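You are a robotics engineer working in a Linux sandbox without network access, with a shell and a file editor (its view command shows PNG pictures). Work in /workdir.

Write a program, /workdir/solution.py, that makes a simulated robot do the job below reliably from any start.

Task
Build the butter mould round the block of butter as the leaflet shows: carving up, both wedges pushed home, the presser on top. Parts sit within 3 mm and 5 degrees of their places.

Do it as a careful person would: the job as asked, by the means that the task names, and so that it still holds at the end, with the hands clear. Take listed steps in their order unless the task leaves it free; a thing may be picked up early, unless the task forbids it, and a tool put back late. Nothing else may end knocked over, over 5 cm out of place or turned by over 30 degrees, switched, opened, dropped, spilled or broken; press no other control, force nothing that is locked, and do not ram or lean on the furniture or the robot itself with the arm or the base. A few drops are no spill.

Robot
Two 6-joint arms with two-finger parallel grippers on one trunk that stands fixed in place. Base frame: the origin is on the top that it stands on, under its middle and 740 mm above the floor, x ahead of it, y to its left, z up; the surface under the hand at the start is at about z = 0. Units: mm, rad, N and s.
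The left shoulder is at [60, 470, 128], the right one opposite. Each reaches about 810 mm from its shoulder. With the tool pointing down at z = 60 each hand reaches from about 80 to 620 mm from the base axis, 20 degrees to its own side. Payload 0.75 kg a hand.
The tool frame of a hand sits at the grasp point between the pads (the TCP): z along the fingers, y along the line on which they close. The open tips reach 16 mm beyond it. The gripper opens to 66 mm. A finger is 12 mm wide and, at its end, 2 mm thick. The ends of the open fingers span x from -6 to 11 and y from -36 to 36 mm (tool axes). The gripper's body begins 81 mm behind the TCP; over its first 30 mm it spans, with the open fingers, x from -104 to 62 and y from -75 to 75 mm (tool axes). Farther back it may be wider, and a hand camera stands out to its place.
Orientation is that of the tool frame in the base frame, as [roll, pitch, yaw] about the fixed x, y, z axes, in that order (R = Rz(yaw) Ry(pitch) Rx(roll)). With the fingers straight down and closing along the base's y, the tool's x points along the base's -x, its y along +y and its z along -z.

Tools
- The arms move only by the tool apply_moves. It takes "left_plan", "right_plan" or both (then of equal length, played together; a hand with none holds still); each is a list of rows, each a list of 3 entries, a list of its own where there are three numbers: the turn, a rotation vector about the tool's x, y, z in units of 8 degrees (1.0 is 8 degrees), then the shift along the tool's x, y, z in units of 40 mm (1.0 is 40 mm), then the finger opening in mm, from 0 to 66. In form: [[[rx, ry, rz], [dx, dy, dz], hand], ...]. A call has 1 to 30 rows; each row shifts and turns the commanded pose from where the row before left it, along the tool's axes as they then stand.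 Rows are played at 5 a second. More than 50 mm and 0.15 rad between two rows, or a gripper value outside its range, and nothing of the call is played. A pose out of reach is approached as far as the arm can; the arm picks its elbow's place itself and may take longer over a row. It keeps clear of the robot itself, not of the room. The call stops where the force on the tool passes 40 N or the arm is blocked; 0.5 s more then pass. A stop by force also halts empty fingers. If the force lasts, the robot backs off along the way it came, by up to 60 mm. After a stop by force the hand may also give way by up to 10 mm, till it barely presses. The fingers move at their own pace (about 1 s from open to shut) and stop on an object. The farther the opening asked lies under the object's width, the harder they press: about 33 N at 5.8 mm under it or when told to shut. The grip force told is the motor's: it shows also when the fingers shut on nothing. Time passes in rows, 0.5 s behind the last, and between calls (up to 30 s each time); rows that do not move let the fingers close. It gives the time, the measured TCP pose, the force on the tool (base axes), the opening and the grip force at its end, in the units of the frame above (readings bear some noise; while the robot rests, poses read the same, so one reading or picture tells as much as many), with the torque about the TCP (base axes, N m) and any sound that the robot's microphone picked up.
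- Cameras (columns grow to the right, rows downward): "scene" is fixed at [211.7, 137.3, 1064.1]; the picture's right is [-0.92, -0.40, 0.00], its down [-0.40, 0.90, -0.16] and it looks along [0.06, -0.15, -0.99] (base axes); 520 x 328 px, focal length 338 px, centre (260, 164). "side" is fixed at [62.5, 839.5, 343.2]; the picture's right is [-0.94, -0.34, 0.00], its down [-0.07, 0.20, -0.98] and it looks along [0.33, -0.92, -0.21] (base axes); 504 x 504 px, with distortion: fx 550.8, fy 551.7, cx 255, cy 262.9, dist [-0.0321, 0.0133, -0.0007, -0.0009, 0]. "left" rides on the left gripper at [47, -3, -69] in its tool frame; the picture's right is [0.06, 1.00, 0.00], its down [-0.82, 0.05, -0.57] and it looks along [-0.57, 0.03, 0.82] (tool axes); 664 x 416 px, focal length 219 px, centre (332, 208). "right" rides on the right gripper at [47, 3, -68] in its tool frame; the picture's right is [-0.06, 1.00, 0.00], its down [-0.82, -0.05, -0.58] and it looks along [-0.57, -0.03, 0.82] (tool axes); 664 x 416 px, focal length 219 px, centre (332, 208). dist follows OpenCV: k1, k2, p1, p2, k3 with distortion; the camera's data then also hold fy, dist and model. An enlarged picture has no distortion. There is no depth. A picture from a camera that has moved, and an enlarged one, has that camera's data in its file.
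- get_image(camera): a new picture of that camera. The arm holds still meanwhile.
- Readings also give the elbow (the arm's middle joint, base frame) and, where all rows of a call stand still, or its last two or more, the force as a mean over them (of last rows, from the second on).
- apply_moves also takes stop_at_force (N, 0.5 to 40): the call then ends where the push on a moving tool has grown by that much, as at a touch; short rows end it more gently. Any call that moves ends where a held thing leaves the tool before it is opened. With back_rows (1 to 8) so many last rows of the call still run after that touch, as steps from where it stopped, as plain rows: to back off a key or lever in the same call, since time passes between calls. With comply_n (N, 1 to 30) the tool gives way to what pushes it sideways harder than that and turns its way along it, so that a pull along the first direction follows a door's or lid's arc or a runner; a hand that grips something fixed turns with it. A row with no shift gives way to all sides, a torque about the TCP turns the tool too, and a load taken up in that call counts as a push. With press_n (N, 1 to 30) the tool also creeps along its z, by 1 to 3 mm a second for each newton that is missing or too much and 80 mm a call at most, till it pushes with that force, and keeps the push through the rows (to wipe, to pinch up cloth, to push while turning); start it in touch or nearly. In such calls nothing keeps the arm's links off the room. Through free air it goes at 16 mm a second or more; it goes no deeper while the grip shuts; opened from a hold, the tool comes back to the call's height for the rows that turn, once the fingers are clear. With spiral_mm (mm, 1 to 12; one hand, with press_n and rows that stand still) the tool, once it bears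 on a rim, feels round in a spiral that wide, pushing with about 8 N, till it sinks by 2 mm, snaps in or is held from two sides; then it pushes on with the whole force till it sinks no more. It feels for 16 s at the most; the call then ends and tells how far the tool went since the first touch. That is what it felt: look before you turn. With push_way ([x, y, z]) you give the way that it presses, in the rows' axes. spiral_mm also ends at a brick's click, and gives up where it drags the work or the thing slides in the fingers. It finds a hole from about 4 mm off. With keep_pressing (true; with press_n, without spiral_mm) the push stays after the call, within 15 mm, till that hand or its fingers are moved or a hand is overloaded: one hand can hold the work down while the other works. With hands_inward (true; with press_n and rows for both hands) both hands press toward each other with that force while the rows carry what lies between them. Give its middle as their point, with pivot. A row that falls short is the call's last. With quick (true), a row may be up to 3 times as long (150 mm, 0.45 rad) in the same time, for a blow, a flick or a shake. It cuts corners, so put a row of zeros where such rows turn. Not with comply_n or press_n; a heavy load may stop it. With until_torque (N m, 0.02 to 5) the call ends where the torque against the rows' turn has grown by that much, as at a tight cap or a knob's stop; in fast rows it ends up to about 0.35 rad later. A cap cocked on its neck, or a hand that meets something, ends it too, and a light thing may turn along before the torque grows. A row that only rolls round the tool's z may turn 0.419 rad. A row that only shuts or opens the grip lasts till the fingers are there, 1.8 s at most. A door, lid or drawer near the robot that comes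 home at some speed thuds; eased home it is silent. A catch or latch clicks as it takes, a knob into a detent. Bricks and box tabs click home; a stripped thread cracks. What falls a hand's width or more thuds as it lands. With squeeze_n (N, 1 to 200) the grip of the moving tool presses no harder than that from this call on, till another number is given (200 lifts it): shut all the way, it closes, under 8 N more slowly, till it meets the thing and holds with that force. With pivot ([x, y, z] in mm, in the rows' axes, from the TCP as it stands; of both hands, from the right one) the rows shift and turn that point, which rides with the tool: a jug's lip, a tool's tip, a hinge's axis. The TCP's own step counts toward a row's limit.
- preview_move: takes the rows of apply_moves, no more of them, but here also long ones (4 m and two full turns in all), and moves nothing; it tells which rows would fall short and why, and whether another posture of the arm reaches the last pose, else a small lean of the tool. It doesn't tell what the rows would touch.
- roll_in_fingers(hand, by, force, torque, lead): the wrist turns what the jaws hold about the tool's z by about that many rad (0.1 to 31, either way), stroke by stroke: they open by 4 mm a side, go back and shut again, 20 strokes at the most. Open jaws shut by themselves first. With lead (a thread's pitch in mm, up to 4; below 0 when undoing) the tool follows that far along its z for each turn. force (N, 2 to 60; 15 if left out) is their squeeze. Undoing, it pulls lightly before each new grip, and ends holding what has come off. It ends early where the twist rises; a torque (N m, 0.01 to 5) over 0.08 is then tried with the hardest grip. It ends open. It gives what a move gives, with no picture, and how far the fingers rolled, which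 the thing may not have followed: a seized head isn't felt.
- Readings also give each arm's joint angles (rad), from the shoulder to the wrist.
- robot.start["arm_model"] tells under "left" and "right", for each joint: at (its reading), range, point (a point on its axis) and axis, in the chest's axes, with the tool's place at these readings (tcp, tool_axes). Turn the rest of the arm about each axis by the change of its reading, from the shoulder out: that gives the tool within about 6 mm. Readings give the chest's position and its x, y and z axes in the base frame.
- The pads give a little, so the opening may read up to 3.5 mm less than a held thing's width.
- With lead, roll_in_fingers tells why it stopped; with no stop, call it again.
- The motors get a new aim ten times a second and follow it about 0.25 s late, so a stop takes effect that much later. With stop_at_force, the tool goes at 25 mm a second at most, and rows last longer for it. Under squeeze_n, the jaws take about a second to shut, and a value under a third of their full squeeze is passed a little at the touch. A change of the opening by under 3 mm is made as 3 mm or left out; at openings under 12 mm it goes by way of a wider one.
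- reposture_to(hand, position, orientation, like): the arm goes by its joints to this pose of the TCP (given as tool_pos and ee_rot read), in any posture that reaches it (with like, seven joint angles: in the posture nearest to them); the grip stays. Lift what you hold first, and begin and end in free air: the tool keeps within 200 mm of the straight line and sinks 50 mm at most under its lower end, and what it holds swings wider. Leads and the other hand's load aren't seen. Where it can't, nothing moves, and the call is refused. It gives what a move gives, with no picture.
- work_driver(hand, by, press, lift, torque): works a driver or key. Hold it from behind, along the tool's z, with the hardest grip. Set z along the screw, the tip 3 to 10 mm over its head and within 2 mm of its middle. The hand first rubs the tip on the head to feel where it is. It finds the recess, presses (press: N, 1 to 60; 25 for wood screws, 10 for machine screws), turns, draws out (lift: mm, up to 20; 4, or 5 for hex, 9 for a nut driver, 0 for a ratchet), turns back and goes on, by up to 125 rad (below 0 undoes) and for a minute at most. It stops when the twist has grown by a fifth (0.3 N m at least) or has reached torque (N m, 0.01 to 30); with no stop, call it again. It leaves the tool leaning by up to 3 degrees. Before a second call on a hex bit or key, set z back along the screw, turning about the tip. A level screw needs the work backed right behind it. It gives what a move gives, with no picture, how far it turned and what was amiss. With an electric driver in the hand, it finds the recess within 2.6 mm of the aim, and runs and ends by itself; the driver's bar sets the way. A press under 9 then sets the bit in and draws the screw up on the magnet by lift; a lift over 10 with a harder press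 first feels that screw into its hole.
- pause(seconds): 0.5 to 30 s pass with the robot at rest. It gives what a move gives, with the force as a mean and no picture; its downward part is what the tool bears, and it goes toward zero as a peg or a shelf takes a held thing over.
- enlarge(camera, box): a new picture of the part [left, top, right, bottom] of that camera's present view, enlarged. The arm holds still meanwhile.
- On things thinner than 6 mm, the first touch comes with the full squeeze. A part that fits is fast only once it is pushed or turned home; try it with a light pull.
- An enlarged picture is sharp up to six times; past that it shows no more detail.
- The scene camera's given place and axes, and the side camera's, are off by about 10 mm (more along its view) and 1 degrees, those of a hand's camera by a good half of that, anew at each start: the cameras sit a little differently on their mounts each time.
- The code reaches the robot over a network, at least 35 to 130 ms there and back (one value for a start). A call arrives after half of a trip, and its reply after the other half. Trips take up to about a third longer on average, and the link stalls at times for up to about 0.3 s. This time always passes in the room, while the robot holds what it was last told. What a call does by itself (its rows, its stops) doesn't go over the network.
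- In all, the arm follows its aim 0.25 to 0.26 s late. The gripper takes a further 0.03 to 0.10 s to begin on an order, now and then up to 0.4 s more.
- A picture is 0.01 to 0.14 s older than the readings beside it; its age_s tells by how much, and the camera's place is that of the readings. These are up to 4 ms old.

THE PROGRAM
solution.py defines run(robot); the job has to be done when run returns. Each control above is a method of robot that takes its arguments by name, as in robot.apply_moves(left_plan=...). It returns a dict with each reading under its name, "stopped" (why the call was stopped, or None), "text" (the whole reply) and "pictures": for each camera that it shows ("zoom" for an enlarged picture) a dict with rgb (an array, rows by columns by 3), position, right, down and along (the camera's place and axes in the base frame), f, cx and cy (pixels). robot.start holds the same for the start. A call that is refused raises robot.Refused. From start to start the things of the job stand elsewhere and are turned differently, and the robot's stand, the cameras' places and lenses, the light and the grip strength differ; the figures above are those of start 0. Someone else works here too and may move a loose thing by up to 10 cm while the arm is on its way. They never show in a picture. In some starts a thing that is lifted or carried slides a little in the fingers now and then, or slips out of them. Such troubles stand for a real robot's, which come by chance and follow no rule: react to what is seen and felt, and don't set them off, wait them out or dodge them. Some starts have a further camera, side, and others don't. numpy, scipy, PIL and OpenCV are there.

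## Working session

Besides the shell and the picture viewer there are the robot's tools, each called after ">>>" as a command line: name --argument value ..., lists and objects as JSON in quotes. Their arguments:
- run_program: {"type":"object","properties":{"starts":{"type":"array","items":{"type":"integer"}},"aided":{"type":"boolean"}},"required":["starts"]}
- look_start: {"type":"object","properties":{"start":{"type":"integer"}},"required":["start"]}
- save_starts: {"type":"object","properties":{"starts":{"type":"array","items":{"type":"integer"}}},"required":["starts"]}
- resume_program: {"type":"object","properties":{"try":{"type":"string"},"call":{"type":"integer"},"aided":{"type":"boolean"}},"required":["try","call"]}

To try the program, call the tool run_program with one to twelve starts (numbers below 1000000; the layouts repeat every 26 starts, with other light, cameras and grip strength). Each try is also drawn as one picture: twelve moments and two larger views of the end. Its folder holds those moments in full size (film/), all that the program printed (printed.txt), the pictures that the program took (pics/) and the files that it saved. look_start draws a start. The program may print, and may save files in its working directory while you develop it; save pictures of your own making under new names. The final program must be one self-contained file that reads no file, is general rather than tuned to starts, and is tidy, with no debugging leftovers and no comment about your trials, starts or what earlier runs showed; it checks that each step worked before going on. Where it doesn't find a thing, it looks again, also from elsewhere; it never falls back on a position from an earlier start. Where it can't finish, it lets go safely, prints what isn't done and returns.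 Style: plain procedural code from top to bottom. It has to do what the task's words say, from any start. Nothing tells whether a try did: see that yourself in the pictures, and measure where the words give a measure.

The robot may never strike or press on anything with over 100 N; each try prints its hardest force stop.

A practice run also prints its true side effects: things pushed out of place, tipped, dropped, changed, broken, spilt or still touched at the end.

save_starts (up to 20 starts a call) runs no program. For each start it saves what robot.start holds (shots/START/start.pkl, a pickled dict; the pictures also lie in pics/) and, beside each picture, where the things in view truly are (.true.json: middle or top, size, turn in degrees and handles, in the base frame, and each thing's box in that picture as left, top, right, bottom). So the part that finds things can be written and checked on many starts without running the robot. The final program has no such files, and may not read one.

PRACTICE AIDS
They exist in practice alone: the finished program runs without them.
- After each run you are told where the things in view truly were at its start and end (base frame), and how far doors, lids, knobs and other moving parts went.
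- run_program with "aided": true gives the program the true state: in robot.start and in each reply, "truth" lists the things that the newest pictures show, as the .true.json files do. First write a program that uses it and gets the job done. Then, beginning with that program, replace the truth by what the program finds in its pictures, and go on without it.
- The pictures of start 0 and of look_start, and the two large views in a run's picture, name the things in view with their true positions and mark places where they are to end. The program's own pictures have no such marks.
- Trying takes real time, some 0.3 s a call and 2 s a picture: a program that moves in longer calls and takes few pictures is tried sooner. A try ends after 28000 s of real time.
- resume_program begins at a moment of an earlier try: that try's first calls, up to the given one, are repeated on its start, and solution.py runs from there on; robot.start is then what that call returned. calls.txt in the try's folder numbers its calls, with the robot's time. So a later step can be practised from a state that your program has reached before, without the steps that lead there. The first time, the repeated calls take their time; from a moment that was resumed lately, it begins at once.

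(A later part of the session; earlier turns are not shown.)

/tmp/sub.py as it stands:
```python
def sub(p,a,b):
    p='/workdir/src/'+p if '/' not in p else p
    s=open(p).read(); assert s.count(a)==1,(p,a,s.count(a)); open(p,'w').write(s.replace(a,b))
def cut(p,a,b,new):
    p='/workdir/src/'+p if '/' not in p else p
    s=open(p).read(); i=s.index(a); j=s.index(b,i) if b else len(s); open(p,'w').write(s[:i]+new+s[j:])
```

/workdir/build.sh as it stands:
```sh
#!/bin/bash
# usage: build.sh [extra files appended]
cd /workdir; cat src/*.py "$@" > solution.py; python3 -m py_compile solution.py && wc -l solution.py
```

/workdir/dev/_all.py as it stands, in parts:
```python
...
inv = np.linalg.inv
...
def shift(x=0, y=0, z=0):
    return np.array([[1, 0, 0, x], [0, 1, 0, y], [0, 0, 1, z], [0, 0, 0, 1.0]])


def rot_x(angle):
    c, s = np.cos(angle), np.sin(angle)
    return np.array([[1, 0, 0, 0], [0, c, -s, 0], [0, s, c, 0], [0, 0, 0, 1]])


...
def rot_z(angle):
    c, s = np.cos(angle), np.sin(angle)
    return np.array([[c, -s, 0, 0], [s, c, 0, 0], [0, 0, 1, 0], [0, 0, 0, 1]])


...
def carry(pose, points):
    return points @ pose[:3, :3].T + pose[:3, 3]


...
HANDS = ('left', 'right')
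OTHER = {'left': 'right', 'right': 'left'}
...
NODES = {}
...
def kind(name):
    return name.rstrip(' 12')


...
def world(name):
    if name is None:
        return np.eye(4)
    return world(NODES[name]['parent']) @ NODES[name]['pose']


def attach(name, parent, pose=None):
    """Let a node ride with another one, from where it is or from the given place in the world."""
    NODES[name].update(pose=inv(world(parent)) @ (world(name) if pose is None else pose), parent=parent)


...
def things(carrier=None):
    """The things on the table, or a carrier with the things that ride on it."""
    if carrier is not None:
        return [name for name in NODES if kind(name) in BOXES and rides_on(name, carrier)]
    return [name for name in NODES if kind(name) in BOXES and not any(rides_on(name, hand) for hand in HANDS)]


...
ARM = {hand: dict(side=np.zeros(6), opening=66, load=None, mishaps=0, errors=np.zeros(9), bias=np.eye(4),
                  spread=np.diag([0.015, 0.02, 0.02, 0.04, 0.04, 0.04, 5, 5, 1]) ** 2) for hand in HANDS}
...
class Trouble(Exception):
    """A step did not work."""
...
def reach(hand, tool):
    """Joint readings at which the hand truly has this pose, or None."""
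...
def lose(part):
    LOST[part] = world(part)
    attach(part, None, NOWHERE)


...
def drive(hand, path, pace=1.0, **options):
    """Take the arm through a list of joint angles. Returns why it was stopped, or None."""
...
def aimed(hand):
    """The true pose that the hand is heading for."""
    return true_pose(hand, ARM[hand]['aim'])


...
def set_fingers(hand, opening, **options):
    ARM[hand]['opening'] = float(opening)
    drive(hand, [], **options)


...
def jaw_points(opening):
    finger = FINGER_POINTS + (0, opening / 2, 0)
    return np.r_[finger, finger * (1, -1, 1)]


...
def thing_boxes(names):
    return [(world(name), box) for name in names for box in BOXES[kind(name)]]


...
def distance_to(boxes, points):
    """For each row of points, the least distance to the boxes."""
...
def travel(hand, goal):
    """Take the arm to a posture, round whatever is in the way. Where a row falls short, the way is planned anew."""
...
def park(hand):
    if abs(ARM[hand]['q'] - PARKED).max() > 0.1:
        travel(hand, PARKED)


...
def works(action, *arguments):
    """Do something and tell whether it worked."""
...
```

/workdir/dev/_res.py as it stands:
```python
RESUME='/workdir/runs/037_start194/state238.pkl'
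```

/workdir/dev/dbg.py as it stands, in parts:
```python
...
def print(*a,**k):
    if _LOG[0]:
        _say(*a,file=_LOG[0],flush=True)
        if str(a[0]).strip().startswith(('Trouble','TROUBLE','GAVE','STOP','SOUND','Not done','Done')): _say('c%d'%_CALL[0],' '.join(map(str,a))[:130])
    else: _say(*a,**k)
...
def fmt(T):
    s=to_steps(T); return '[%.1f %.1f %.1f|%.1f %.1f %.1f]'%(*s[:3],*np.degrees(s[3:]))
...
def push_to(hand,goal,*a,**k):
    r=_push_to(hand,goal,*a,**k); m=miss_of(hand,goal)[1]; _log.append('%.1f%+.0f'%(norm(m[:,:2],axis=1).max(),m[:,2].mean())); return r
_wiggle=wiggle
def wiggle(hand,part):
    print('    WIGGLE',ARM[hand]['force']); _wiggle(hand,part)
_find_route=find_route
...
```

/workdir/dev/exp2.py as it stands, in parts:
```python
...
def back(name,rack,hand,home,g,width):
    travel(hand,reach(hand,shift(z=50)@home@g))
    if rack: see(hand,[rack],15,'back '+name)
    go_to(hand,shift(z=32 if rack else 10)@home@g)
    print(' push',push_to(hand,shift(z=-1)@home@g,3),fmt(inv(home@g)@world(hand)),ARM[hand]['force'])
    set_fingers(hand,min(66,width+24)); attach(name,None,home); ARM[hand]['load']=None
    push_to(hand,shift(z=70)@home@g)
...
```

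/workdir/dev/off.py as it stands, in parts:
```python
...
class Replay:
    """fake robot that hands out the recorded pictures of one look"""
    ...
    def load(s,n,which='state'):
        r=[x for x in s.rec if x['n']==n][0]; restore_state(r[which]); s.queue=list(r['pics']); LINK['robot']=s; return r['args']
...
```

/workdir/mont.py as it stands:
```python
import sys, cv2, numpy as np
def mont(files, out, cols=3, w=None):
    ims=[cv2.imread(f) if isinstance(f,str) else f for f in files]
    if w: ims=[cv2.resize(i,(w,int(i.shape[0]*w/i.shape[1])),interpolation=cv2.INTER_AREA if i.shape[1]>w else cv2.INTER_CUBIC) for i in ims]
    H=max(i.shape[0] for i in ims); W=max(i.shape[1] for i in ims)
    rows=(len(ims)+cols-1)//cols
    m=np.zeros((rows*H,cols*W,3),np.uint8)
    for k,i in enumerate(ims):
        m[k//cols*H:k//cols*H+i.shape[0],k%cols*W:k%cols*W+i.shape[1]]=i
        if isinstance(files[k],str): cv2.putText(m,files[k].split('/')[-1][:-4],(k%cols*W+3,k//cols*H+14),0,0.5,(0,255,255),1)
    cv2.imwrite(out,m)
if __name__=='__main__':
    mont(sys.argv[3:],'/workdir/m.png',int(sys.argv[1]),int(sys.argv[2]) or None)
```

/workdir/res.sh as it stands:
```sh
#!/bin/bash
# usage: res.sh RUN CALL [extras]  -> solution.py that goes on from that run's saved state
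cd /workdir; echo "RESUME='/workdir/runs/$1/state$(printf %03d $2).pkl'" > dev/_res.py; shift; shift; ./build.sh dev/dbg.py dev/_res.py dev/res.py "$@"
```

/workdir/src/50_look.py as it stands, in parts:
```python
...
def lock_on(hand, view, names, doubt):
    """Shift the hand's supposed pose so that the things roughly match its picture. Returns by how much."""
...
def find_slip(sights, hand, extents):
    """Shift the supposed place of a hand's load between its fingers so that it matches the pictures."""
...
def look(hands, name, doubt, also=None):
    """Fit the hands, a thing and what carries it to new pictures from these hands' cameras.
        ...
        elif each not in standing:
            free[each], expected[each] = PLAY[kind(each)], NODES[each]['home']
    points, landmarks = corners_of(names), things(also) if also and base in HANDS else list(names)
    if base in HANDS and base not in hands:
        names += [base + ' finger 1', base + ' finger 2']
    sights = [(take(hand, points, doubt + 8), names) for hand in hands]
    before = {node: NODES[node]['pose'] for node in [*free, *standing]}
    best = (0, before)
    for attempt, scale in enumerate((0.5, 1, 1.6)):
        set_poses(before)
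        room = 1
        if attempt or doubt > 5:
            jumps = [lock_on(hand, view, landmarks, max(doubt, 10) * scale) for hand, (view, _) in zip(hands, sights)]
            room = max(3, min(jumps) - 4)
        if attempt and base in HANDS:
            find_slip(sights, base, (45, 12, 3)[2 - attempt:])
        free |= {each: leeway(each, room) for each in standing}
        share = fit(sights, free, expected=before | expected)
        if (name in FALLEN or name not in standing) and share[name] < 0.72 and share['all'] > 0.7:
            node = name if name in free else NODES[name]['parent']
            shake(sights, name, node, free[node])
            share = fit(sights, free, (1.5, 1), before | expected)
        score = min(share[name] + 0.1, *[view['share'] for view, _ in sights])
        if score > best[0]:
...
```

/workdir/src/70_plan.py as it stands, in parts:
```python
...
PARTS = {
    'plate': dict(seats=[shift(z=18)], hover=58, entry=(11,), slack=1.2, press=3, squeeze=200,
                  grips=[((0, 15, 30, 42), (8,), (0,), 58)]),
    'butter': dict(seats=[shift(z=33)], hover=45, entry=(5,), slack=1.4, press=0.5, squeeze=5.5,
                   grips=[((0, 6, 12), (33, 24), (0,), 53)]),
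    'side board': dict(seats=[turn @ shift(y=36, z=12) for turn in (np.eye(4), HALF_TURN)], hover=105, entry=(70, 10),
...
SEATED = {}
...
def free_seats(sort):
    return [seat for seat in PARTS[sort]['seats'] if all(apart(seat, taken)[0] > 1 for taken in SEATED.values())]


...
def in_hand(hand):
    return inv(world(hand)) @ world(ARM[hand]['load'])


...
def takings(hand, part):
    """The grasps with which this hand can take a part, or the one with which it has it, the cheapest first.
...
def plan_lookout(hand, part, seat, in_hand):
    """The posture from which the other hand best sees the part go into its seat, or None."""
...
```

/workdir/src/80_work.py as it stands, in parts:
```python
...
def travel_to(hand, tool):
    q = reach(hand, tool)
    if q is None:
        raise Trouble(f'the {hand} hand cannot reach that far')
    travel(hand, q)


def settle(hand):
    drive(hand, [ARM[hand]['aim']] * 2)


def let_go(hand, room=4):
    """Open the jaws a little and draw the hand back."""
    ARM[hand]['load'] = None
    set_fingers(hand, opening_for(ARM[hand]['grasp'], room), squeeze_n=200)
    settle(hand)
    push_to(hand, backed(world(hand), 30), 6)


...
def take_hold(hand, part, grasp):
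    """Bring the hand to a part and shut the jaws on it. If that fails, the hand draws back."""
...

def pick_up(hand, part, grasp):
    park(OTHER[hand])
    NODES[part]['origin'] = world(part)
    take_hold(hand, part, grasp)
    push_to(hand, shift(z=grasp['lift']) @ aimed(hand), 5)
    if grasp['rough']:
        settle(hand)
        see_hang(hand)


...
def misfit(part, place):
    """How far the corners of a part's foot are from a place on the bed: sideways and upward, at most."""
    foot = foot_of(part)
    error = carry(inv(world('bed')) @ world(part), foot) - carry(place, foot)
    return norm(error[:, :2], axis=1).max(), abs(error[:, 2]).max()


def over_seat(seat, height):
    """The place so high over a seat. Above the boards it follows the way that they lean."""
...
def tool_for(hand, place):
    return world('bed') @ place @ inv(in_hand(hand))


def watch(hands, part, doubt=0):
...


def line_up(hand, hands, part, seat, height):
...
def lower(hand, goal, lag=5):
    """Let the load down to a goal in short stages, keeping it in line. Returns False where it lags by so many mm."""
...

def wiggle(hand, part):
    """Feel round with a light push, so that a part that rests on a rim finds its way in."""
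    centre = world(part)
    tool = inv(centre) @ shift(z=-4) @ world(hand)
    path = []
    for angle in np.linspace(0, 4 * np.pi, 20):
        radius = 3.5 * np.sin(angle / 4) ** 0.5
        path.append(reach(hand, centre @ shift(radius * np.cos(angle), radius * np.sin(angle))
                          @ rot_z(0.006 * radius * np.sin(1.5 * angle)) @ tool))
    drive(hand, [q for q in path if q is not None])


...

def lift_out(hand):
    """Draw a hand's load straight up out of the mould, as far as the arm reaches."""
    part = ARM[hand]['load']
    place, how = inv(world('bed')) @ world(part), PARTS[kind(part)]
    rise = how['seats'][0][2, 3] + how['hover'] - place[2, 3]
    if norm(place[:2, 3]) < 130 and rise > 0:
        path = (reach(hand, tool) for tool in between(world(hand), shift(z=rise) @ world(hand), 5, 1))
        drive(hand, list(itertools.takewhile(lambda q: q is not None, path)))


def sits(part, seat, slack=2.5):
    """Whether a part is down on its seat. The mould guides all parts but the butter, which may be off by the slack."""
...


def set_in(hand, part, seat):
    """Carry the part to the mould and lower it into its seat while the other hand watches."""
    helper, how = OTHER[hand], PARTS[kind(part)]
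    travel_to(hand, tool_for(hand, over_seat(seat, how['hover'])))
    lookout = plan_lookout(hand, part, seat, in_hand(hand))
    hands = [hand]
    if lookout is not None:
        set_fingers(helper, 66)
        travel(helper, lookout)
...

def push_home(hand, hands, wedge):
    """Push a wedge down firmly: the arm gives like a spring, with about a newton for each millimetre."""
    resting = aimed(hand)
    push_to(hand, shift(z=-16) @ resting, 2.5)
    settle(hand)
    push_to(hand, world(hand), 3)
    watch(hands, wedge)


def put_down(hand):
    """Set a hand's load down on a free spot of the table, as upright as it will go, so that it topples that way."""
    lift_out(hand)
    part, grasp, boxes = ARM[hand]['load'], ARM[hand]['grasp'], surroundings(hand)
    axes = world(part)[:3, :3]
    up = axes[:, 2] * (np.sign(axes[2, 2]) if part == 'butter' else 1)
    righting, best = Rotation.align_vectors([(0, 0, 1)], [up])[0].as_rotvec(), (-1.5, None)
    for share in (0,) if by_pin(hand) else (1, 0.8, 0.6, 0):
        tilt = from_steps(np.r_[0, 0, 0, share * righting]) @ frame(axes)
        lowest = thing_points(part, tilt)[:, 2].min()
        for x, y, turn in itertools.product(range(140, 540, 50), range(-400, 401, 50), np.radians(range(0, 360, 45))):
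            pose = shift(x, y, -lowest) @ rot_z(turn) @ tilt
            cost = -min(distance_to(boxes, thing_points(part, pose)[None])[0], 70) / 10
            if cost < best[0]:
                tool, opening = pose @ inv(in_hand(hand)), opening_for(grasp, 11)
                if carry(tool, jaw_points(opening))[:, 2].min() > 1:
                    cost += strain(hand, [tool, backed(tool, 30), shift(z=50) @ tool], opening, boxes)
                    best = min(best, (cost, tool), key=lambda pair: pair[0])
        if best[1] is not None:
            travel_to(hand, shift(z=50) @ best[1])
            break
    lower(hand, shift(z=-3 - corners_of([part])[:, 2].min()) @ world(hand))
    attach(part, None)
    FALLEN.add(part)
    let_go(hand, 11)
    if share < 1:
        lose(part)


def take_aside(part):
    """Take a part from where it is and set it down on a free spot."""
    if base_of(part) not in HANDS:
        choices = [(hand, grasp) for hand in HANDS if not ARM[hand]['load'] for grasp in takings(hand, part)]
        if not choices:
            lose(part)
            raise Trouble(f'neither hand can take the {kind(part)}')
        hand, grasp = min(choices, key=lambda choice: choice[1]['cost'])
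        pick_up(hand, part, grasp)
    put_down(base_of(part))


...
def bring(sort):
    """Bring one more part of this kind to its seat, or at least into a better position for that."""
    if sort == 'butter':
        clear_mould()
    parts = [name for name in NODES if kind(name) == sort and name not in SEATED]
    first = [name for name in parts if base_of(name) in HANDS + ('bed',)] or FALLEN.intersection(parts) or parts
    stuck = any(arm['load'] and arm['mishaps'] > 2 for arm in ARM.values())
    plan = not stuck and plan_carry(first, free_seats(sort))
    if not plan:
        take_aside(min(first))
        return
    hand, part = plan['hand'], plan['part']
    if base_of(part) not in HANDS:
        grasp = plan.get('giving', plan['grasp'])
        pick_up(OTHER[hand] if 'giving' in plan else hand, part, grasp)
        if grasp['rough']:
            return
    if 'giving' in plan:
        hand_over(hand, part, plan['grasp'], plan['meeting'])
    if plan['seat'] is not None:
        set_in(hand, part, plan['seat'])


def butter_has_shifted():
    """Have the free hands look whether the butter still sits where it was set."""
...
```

```bash
cd /workdir && cat > /tmp/e9.py <<'EOF'
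exec(open('/tmp/sub.py').read())
sub('50_look.py',"for attempt, scale in enumerate((0.5, 1, 1.6)):","for attempt, extent in enumerate((12.5, 25, 40) if doubt > 5 else (5, 10, 16, 36)):")
sub('50_look.py',"lock_on(hand, view, landmarks, max(doubt, 10) * scale)","lock_on(hand, view, landmarks, extent)")
sub('50_look.py',"find_slip(sights, base, (45, 12, 3)[2 - attempt:])","find_slip(sights, base, (45, 12, 3) if attempt > 1 else (12, 3))")
cut('80_work.py','def wiggle(','def lift_out(','''def wiggle(hand, goal, size):
    """Feel round the line to a goal with a light push, so that a part that rests on a rim finds its way in."""
    grasp, path = inv(in_hand(hand)), []
    centre = shift(z=world(hand)[2, 3] - goal[2, 3] - 4) @ goal @ in_hand(hand)
    for angle in np.linspace(0, 4 * np.pi, 20):
        radius = size * np.sin(angle / 4) ** 0.5
        path.append(reach(hand, centre @ shift(radius * np.cos(angle), radius * np.sin(angle))
                          @ rot_z(0.006 * radius * np.sin(1.5 * angle)) @ grasp))
    drive(hand, [q for q in path if q is not None])


def work_down(hand, part, goal):
    """Lower a part to a goal. Where it rests on a rim or sticks, wiggle it for as long as that gets it further."""
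    heights = []
    while not lower(hand, goal, 5 if len(heights) < 2 else 9):
        if heights and world(hand)[2, 3] > heights[-1] - 3:
            return False
        heights.append(world(hand)[2, 3])
        wiggle(hand, goal, 2 if kind(part) == 'side board' else 3.5)
    return True


''')
cut('80_work.py','def set_in(','def put_down(','''def push_home(hand, hands, wedge):
    """Push a wedge down firmly: the arm gives like a spring, with about a newton for each millimetre."""
    push_to(hand, shift(z=-16) @ aimed(hand), 2.5)
    settle(hand)
    push_to(hand, world(hand), 3)
    watch(hands, wedge)


def butter_towards(seat):
    """How far the butter has strayed from the middle of the bed towards a side board's seat."""
    return (inv(world('bed')) @ world('butter'))[1, 3] * np.sign(seat[1, 3])


def nudge_butter(hand, hands, board, seat):
    """Where the butter has strayed towards a side board, lean that board against it till it is back in the middle."""
    upright = aimed(hand)
    for lean in (0.035, 0.05, 0.065, 0.08):
        if butter_towards(seat) > 1.3:
            push_to(hand, tool_for(hand, seat @ shift(z=3) @ rot_x(lean) @ shift(z=-5)), 2)
            watch(hands, board)
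    push_to(hand, upright, 2)


def leave_in(hand, hands, part, seat):
    """Finish a part that is down on its seat, ease off the push, let go and see that it stays."""
    if kind(part) == 'wedge':
        push_home(hand, hands, part)
    if kind(part) == 'side board':
        nudge_butter(hand, hands, part, seat)
    if aimed(hand)[2, 3] < world(hand)[2, 3] - 1.5:
        push_to(hand, shift(z=-1) @ world(hand), 3)
    attach(part, 'bed')
    NODES[part]['home'] = seat
    let_go(hand)
    watch(hands, part)
    if not sits(part, seat):
        raise Trouble(f'the {kind(part)} does not sit right')
    SEATED[part] = seat


def set_in(hand, part, seat):
    """Carry the part to the mould and lower it into its seat while the other hand watches."""
    helper, how = OTHER[hand], PARTS[kind(part)]
    travel_to(hand, tool_for(hand, over_seat(seat, how['hover'])))
    lookout = plan_lookout(hand, part, seat, in_hand(hand))
    hands = [hand]
    if lookout is not None:
        set_fingers(helper, 66)
        travel(helper, lookout)
        hands.append(helper)
    watch(hands, part, 25)
    jaws = carry(tool_for(hand, seat), jaw_points(ARM[hand]['gap']))
    if distance_to(thing_boxes(things('bed')), jaws[None])[0] < -0.5:
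        raise Trouble(f'the {kind(part)} is so held that the fingers would not fit into the mould')
    for again in range(5):
        for upper, under in zip(how['entry'], [*how['entry'][1:], -how['press']]):
            if again and under > misfit(part, seat)[1] + 2:
                continue
            line_up(hand, hands, part, seat, upper)
            if not work_down(hand, part, tool_for(hand, over_seat(seat, under))):
                break
        watch(hands, part)
        if sits(part, seat, 1.2 + 0.25 * again):
            leave_in(hand, hands, part, seat)
            return
        push_to(hand, shift(z=3) @ world(hand), 3)
    raise Trouble(f'the {kind(part)} does not go into its place')


def best_taking(part):
    """The free hand and the grasp with which a part is taken most easily."""
    choices = [(hand, grasp) for hand in HANDS if not ARM[hand]['load'] for grasp in takings(hand, part)]
    return min(choices, key=lambda choice: choice[1]['cost'], default=(None, None))


def centre_butter():
    """If one side board has pushed the butter aside, take hold of the other one to push it back."""
    board = max(('side board 1', 'side board 2'), key=lambda name: butter_towards(SEATED[name]))
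    if butter_towards(SEATED[board]) > 2:
        hand, grasp = best_taking(board)
        if hand:
            seat = SEATED.pop(board)
            park(OTHER[hand])
            take_hold(hand, board, grasp)
            leave_in(hand, [hand], board, seat)


''')
cut('80_work.py',"        choices = [(hand, grasp) for hand in HANDS if not ARM[hand]['load'] for grasp in takings(hand, part)]\n        if not choices:","        pick_up(hand, part, grasp)\n    put_down",'''        hand, grasp = best_taking(part)
        if not hand:
            lose(part)
            raise Trouble(f'neither hand can take the {kind(part)}')
''')
sub('80_work.py','''        set_in(hand, part, plan['seat'])
''','''        set_in(hand, part, plan['seat'])
    if sort == 'side board' and not free_seats(sort):
        centre_butter()
''')
sub('/workdir/dev/dbg.py',"""def wiggle(hand,part):
    print('    WIGGLE',ARM[hand]['force']); _wiggle(hand,part)""","""def wiggle(hand,*a):
    print('    WIGGLE',ARM[hand]['force'],'at',len(_log)); _wiggle(hand,*a)
_towards=butter_towards
def butter_towards(seat):
    r=_towards(seat)
    if r>1.3: print('      towards %.1f'%r)
    return r""")
EOF
python3 /tmp/e9.py && ./mkall.sh && cat dev/res.py dev/upto3.py; sed -n '/^def take_aside/,/^def clear_mould/p' src/80_work.py; cat > /tmp/t5.py <<'EOF'
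exec(open('/workdir/dev/off.py').read())
import os; os.chdir('/tmp')
R=Replay('040_start217'); R.look(1); print(fmt(world('plate'))); R.load(0,'after'); print(fmt(world('plate')))
EOF
python3 /tmp/t5.py
```

```text
def _run(robot):
    LINK['robot']=robot
    restore_state(_pickle.load(open(RESUME,'rb'))); note(robot.start); _N[0]=500
    _CALL[0]=int(RESUME[-7:-4]) if RESUME[-8]=='e' else int(RESUME[-8:-4])
    build(not FORCE)
    for hand in HANDS:
        if ARM[hand]['load']: works(put_down,hand)
        works(park,hand)
    print('Done',steps_left())
FORCE=False
_steps_left=steps_left
def steps_left(): return [s for s in _steps_left() if s in('plate','butter','side board')]
def take_aside(part):
    """Take a part from where it is and set it down on a free spot."""
    if base_of(part) not in HANDS:
        hand, grasp = best_taking(part)
        if not hand:
            lose(part)
            raise Trouble(f'neither hand can take the {kind(part)}')
        pick_up(hand, part, grasp)
    put_down(base_of(part))


def clear_mould():
  look001 c0  0.52 v0.52 / 0.58 v0.58 / 0.59 v0.59 / 0.96 v0.96 go
[109.7 54.6 0.0|-0.0 -0.0 -142.8]
[130.1 75.6 0.0|-0.0 -0.0 -142.9]
```

```bash
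cd /workdir && cat > dev/centre.py <<'EOF'
_build=build
def build(fine):
    print('Done before',fmt(NODES['butter']['pose']))
    _build(works(centre_butter))
    print('Done after',fmt(NODES['butter']['pose']))
EOF
grep -h "PLAN.*end board" runs/037_start190/log.txt runs/037_start189/log.txt runs/037_start191/log.txt | cut -c1-40; ./res.sh 040_start211 255 dev/upto3.py dev/centre.py
```

```text
PLAN c279 end board 2 left 4.6 at[ 0.  0
PLAN c346 end board 1 right 0.4 at[-0.  
PLAN c233 end board 1 right 0.3 at[-0. -
PLAN c274 end board 2 right 0.2 at[-0. -
PLAN c303 end board 1 right 1.2 at[-0.  
PLAN c349 end board 2 right 0.4 at[-0. -
2273 solution.py
```

>>> resume_program --try "runs/040_start211" --call 255 --aided true

```text
start 211: the program ran to its end; ended at 437 s after 23 calls; force stops 0; side effects: none; picture: runs/041_start211/film.png
truly, at the start (base frame, mm): butter mould bed middle [394.0, -76.0, 32.0], turned 172.0 degrees; carved wheat plate middle [143.0, -14.0, 8.0], turned 118.0 degrees; block of cold butter middle [182.0, 284.0, 28.0], turned -130.0 degrees; grooved side board middle [416.0, 227.0, 61.0], turned -63.0 degrees; grooved side board middle [463.0, 251.0, 61.0], turned -63.0 degrees; end board middle [328.0, -229.0, 48.0], turned -18.0 degrees; end board middle [378.0, -245.0, 48.0], turned -18.0 degrees; wedge middle [479.0, -391.0, 57.0], turned -105.0 degrees; tie bar middle [192.0, -206.0, 8.0], turned 150.0 degrees; wedge middle [463.0, -451.0, 57.0], turned -105.0 degrees; tie bar middle [189.0, -341.0, 8.0], turned -83.0 degrees; presser middle [336.0, -455.0, 30.0], turned 168.0 degrees; short drying block middle [353.0, -237.0, 12.0], turned -108.0 degrees; wedge block middle [471.0, -421.0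, 18.0], turned -105.0 degrees; long drying block middle [440.0, 239.0, 12.0], turned -63.0 degrees; leaflet middle [654.0, -31.0, 133.0], turned -93.0 degrees
truly, at the end (base frame, mm): butter mould bed middle [394.0, -77.0, 32.0], turned 172.0 degrees; carved wheat plate middle [394.0, -76.0, 26.0], turned 172.0 degrees; block of cold butter middle [395.0, -78.0, 55.0], turned 171.0 degrees; grooved side board middle [388.0, -112.0, 65.0], turned 172.0 degrees; grooved side board middle [399.0, -42.0, 65.0], turned -8.0 degrees; end board middle [328.0, -229.0, 48.0], turned -18.0 degrees; end board middle [378.0, -245.0, 48.0], turned -18.0 degrees; wedge middle [479.0, -391.0, 57.0], turned -105.0 degrees; tie bar middle [192.0, -206.0, 8.0], turned 150.0 degrees; wedge middle [463.0, -451.0, 57.0], turned -105.0 degrees; tie bar middle [189.0, -341.0, 8.0], turned -83.0 degrees; presser middle [336.0, -455.0, 30.0], turned 168.0 degrees; butter slab middle [211.0, 287.0, 3.0], turned -108.0 degrees; wedge block middle [471.0, -421.0, 18.0], turned -105.0 degrees; short drying block middle [353.0, -237.0, 12.0], turned -108.0 degrees
c255 Done before [-1.8 3.6 33.0|-0.5 0.0 -0.2]
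c276 Done after [-1.5 0.8 32.7|-0.1 -0.1 -0.0]
c278 Done []
real 38 s, cpu 4 s seated 4 looks 506
```

```bash
cd /workdir && cut -c1-200 runs/041_start211/log.txt && ./res.sh 037_start190 279 dev/upto3.py dev/centre.py
```

```text
Done before [-1.8 3.6 33.0|-0.5 0.0 -0.2]
      towards 3.6
      towards 3.6
  look500 c260  0.95 v0.97 r[0.3 0.0 0.4|-0.1 -0.1 0.0] go
  look501 c262  0.78 v0.93 go 0.5+1
  look502 c264  0.90 v0.96 go 0.3+0
      towards 3.4
  look503 c269  0.93 v0.97 go 0.3+1 0.7+2
      towards 1.9
  look504 c271  0.93 v0.97 go 0.5+3
  look505 c276  0.95 v0.98 go 0.8-0 3.0-2
      misfit 0.6 0.9 [-0.2 -0.4 0.2|-0.2 0.4 0.1]
Done after [-1.5 0.8 32.7|-0.1 -0.1 -0.0]
Done []
2273 solution.py
```

>>> resume_program --try "runs/037_start190" --call 279 --aided true

```text
start 190: the program ran to its end; ended at 536 s after 109 calls; force stops 0; side effects: none; picture: runs/042_start190/film.png
truly, at the start (base frame, mm): butter mould bed middle [352.0, 12.0, 32.0], turned 90.0 degrees; carved wheat plate middle [280.0, 217.0, 8.0], turned -79.0 degrees; block of cold butter middle [297.0, 485.0, 28.0], turned -42.0 degrees; grooved side board middle [389.0, 265.0, 61.0], turned -79.0 degrees; grooved side board middle [440.0, 275.0, 61.0], turned -79.0 degrees; end board middle [351.0, -170.0, 48.0], turned -3.0 degrees; end board middle [403.0, -172.0, 48.0], turned -3.0 degrees; wedge middle [348.0, -342.0, 57.0], turned -123.0 degrees; tie bar middle [199.0, 72.0, 8.0], turned -25.0 degrees; wedge middle [315.0, -394.0, 57.0], turned -123.0 degrees; tie bar middle [464.0, -241.0, 8.0], turned -17.0 degrees; presser middle [117.0, -103.0, 30.0], turned 30.0 degrees; long drying block middle [414.0, 270.0, 12.0], turned -79.0 degrees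; short drying block middle [377.0, -171.0, 12.0], turned -93.0 degrees; wedge block middle [332.0, -368.0, 18.0], turned -123.0 degrees; leaflet middle [647.0, -84.0, 133.0], turned -88.0 degrees
truly, at the end (base frame, mm): butter mould bed middle [353.0, 11.0, 32.0], turned 90.0 degrees; carved wheat plate middle [353.0, 12.0, 26.0], turned -90.0 degrees; block of cold butter middle [354.0, 11.0, 55.0], turned -90.0 degrees; grooved side board middle [317.0, 10.0, 65.0], turned 90.0 degrees; grooved side board middle [389.0, 11.0, 65.0], turned -90.0 degrees; end board middle [351.0, -170.0, 48.0], turned -3.0 degrees; end board middle [403.0, -172.0, 48.0], turned -3.0 degrees; wedge middle [348.0, -342.0, 57.0], turned -123.0 degrees; tie bar middle [199.0, 72.0, 8.0], turned -25.0 degrees; wedge middle [315.0, -394.0, 57.0], turned -123.0 degrees; tie bar middle [464.0, -241.0, 8.0], turned -17.0 degrees; presser middle [117.0, -103.0, 30.0], turned 30.0 degrees; butter slab middle [262.0, 451.0, 3.0], turned -118.0 degrees; wedge block middle [332.0, -368.0, 18.0], turned -123.0 degrees; long drying block middle [413.0, 270.0, 12.0], turned -80.0 degrees
c279 Done before [-1.0 -2.6 33.0|0.1 0.0 0.6]
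c311 Trouble: the side board does not sit right
c385 Done after [-0.8 -0.5 32.8|0.1 -0.1 0.0]
c388 Done []
real 171 s, cpu 16 s seated 4 looks 519
```

```bash
cd /workdir && cut -c1-200 runs/042_start190/log.txt; R=runs/042_start190; python3 mont.py 2 900 $R/d503.jpg $R/d504.jpg $R/d505.jpg $R/d506.jpg
```

```text
Done before [-1.0 -2.6 33.0|0.1 0.0 0.6]
      towards 2.6
      towards 2.6
  look500 c285  0.92 v0.95 l[0.2 -0.1 0.8|0.1 0.0 -0.0] go
  look501 c288  0.91 v0.95 go 2.4+2 1.0+0
  look502 c290  0.63 v0.86 / 0.83 v0.91 go 0.7-2
      towards 2.3
  look503 c299  0.69 v0.91 / 0.69 v0.90 go 1.7+0 2.5-3 1.4-2 1.9+2 0.3+2 1.0+2
      towards 1.9
  look504 c301  0.70 v0.91 / 0.73 v0.89 go 0.9+2
      towards 1.4
  look505 c303  0.74 v0.90 go 0.5+7
      towards 1.8
  look506 c305  0.75 v0.90 go 2.6+5
  look507 c311  0.75 v0.92 go 1.9+2 0.7+0 1.0+0
      misfit 10.2 17.1 [9.5 0.0 8.5|-1.1 -5.4 1.2]
Trouble: the side board does not sit right
SEARCH scene camera 3 missing ['leaflet'] ('tie bar 2', '[200.1 64.1 -0.0|0.0 -0.0 -115.2]') ('slab', '[264.7 442.9 -0.0|-0.0 0.0 -118.3]')
  look508 c326  0.93 v0.94,0.94 l[0.5 0.1 -0.6|0.1 0.2 -0.0] r[0.5 -0.7 -0.3|-0.1 -0.2 0.1] go
  look509 c328  0.95 v0.93,0.91 go
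      misfit 1.2 0.5 [-0.8 0.8 -0.2|0.2 0.2 0.1]
PLAN c328 side board 1 left 0.5 at[-0. -0. 76.] z[-0.2  0.  -1. ] x[-1.   0.   0.2] 1s
  look510 c332  0.94 v0.94 l[-0.0 0.1 -0.1|0.1 -0.0 0.0] go
  look511 c335  0.93 v0.86 go 3.9+2 0.6-1
  look512 c337  0.90 v0.85 go 1.0-1
  look513 c347  0.86 v0.90,0.88 l[0.9 -0.8 -1.6|-0.0 0.2 -0.1] r[0.2 1.3 -0.8|-0.4 0.1 -0.2] g[-0.3 -0.1 -0.8|0.4 0.3 -0.3] go 0.6-0 3.3-3
  look514 c351  0.91 v0.90,0.91 go 3.7+1 0.9+0
      misfit 1.2 3.6 [1.1 -0.2 -1.5|-0.3 -1.3 0.0]
  look515 c354  0.92 v0.92,0.92 go 1.0+1
      misfit 1.3 1.5 [0.6 0.9 0.9|-0.0 -0.4 0.1]
    WIGGLE [ 2.3 -5.4  0.2] at 2
  look516 c374  0.92 v0.90,0.89 go 0.9+2 0.8+5 2.2+1 1.8+1 1.5+1 2.7+4 1.9-1 3.1-2 3.6+2 1.4+0 1.6+2 1.1-4 2.9-0 2.0-1 1.0-2 0.6+2 0.6+2
      misfit 0.9 0.8 [0.2 0.9 0.4|0.2 -0.2 0.0]
  look517 c378  0.92 v0.92,0.88 go 0.5+0 0.2+2
      misfit 0.7 0.2 [-0.6 -0.4 0.1|-0.5 -0.0 0.0]
  look518 c385  0.97 v0.95,0.90 go 0.8+2 1.1+1 0.6+1
      misfit 0.8 0.1 [-0.6 -0.5 0.1|-0.4 -0.0 -0.0]
Done after [-0.8 -0.5 32.8|0.1 -0.1 0.0]
Done []
```

View /workdir/m.png

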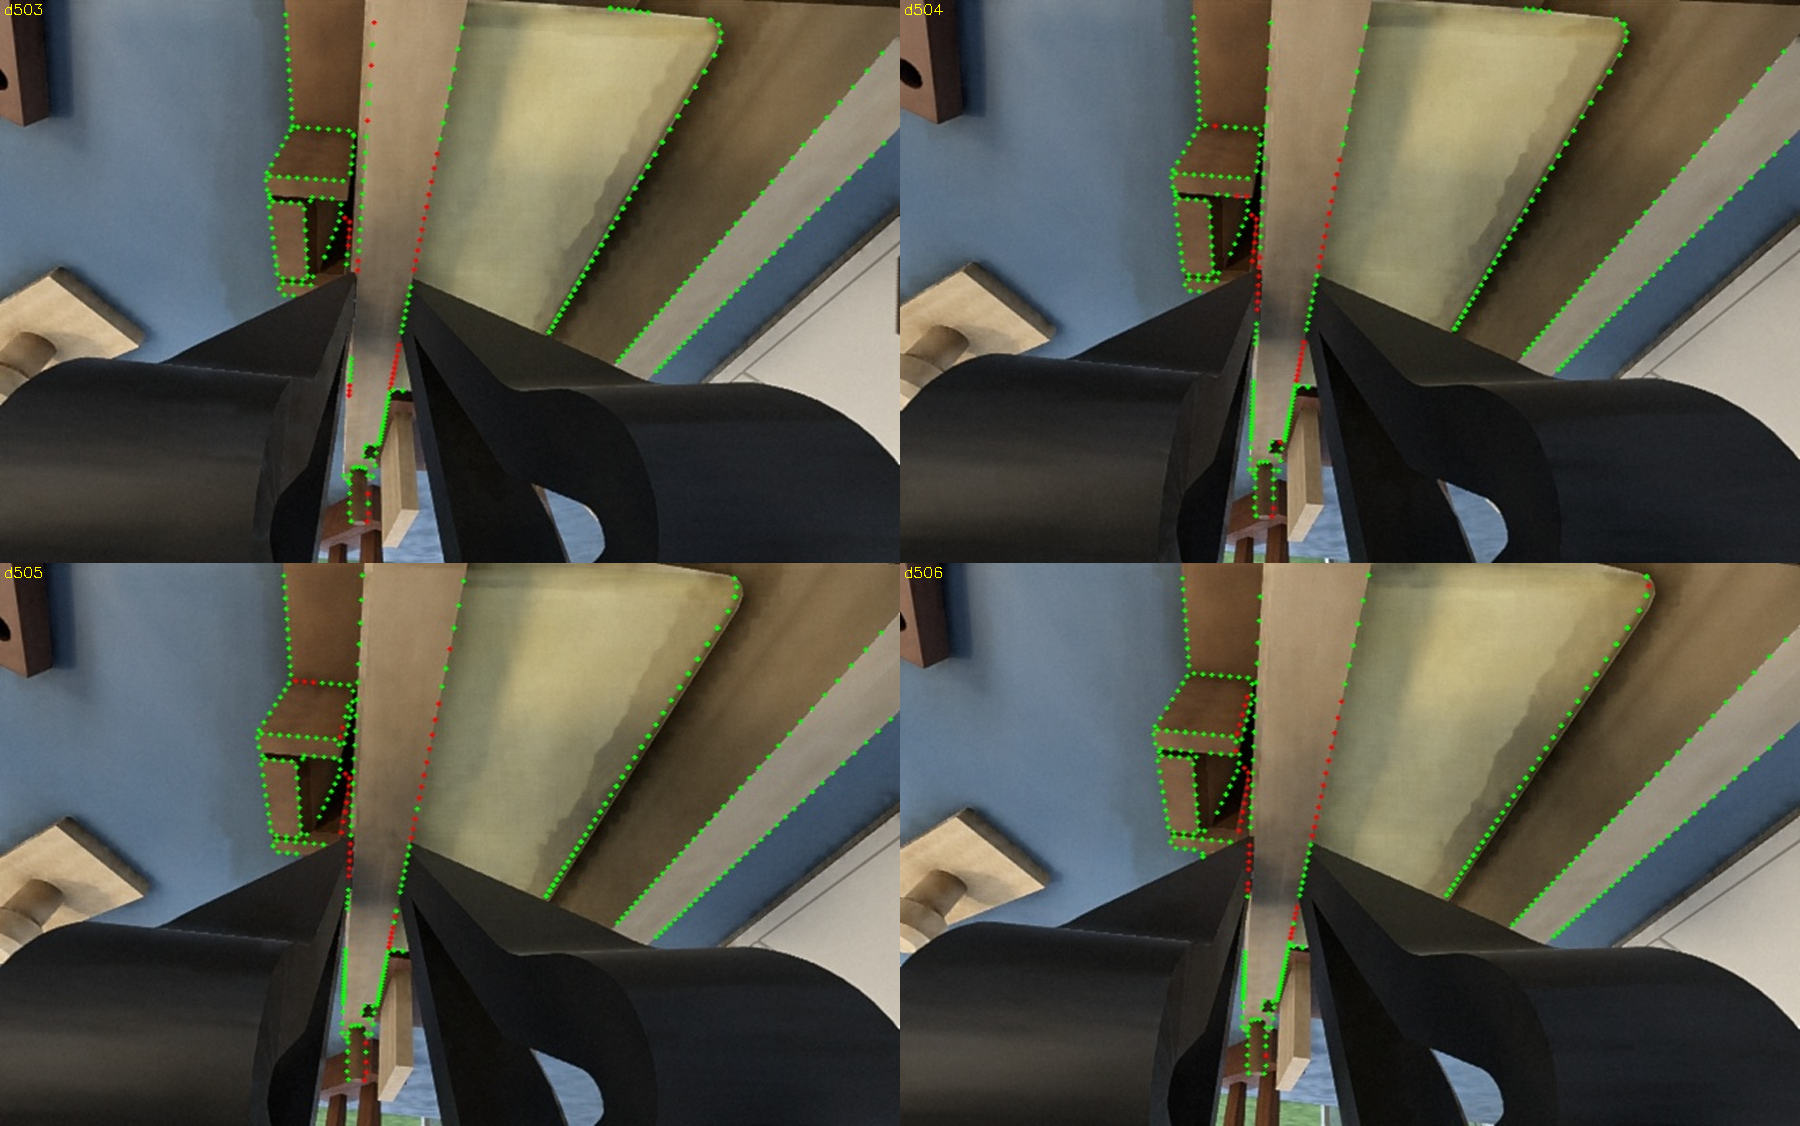

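```bash
cd /workdir && cat > /tmp/e10.py <<'EOF'
exec(open('/tmp/sub.py').read())
cut('80_work.py','def set_in(','    jaws = carry(','''def post_lookout(hand, part, seat):
    """Send the other hand to where it sees a held part and its seat, and look. Returns the hands that watch."""
    lookout, hands = plan_lookout(hand, part, seat, in_hand(hand)), [hand]
    if lookout is not None:
        set_fingers(OTHER[hand], 66)
        travel(OTHER[hand], lookout)
        hands.append(OTHER[hand])
    watch(hands, part, 25)
    return hands


def set_in(hand, part, seat):
    """Carry the part to the mould and lower it into its seat while the other hand watches."""
    how = PARTS[kind(part)]
    travel_to(hand, tool_for(hand, over_seat(seat, how['hover'])))
    hands = post_lookout(hand, part, seat)
''')
sub('80_work.py',"leave_in(hand, [hand], board, seat)","leave_in(hand, post_lookout(hand, board, seat), board, seat)")
EOF
python3 /tmp/e10.py && ./res.sh 037_start190 279 dev/upto3.py dev/centre.py
```

```text
2278 solution.py
```

>>> resume_program --try "runs/037_start190" --call 279 --aided true

```text
start 190: the program ran to its end; ended at 437 s after 33 calls; force stops 0; side effects: none; picture: runs/043_start190/film.png
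truly, at the start (base frame, mm): butter mould bed middle [352.0, 12.0, 32.0], turned 90.0 degrees; carved wheat plate middle [280.0, 217.0, 8.0], turned -79.0 degrees; block of cold butter middle [297.0, 485.0, 28.0], turned -42.0 degrees; grooved side board middle [389.0, 265.0, 61.0], turned -79.0 degrees; grooved side board middle [440.0, 275.0, 61.0], turned -79.0 degrees; end board middle [351.0, -170.0, 48.0], turned -3.0 degrees; end board middle [403.0, -172.0, 48.0], turned -3.0 degrees; wedge middle [348.0, -342.0, 57.0], turned -123.0 degrees; tie bar middle [199.0, 72.0, 8.0], turned -25.0 degrees; wedge middle [315.0, -394.0, 57.0], turned -123.0 degrees; tie bar middle [464.0, -241.0, 8.0], turned -17.0 degrees; presser middle [117.0, -103.0, 30.0], turned 30.0 degrees; long drying block middle [414.0, 270.0, 12.0], turned -79.0 degrees; short drying block middle [377.0, -171.0, 12.0], turned -93.0 degrees; wedge block middle [332.0, -368.0, 18.0], turned -123.0 degrees; leaflet middle [647.0, -84.0, 133.0], turned -88.0 degrees
truly, at the end (base frame, mm): butter mould bed middle [353.0, 11.0, 32.0], turned 90.0 degrees; carved wheat plate middle [353.0, 12.0, 26.0], turned -90.0 degrees; block of cold butter middle [352.0, 12.0, 55.0], turned -90.0 degrees; grooved side board middle [317.0, 10.0, 65.0], turned 90.0 degrees; grooved side board middle [390.0, 11.0, 65.0], turned -90.0 degrees; end board middle [351.0, -170.0, 48.0], turned -3.0 degrees; end board middle [403.0, -172.0, 48.0], turned -3.0 degrees; wedge middle [348.0, -342.0, 57.0], turned -123.0 degrees; tie bar middle [199.0, 72.0, 8.0], turned -25.0 degrees; wedge middle [315.0, -394.0, 57.0], turned -123.0 degrees; tie bar middle [464.0, -241.0, 8.0], turned -17.0 degrees; presser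 middle [117.0, -103.0, 30.0], turned 30.0 degrees; butter slab middle [262.0, 451.0, 3.0], turned -118.0 degrees; wedge block middle [332.0, -368.0, 18.0], turned -123.0 degrees; long drying block middle [413.0, 270.0, 12.0], turned -80.0 degrees
c279 Done before [-1.0 -2.6 33.0|0.1 0.0 0.6]
c309 Done after [-0.6 -1.0 32.7|0.1 -0.0 -0.1]
c312 Done []
real 65 s, cpu 6 s seated 4 looks 506
```

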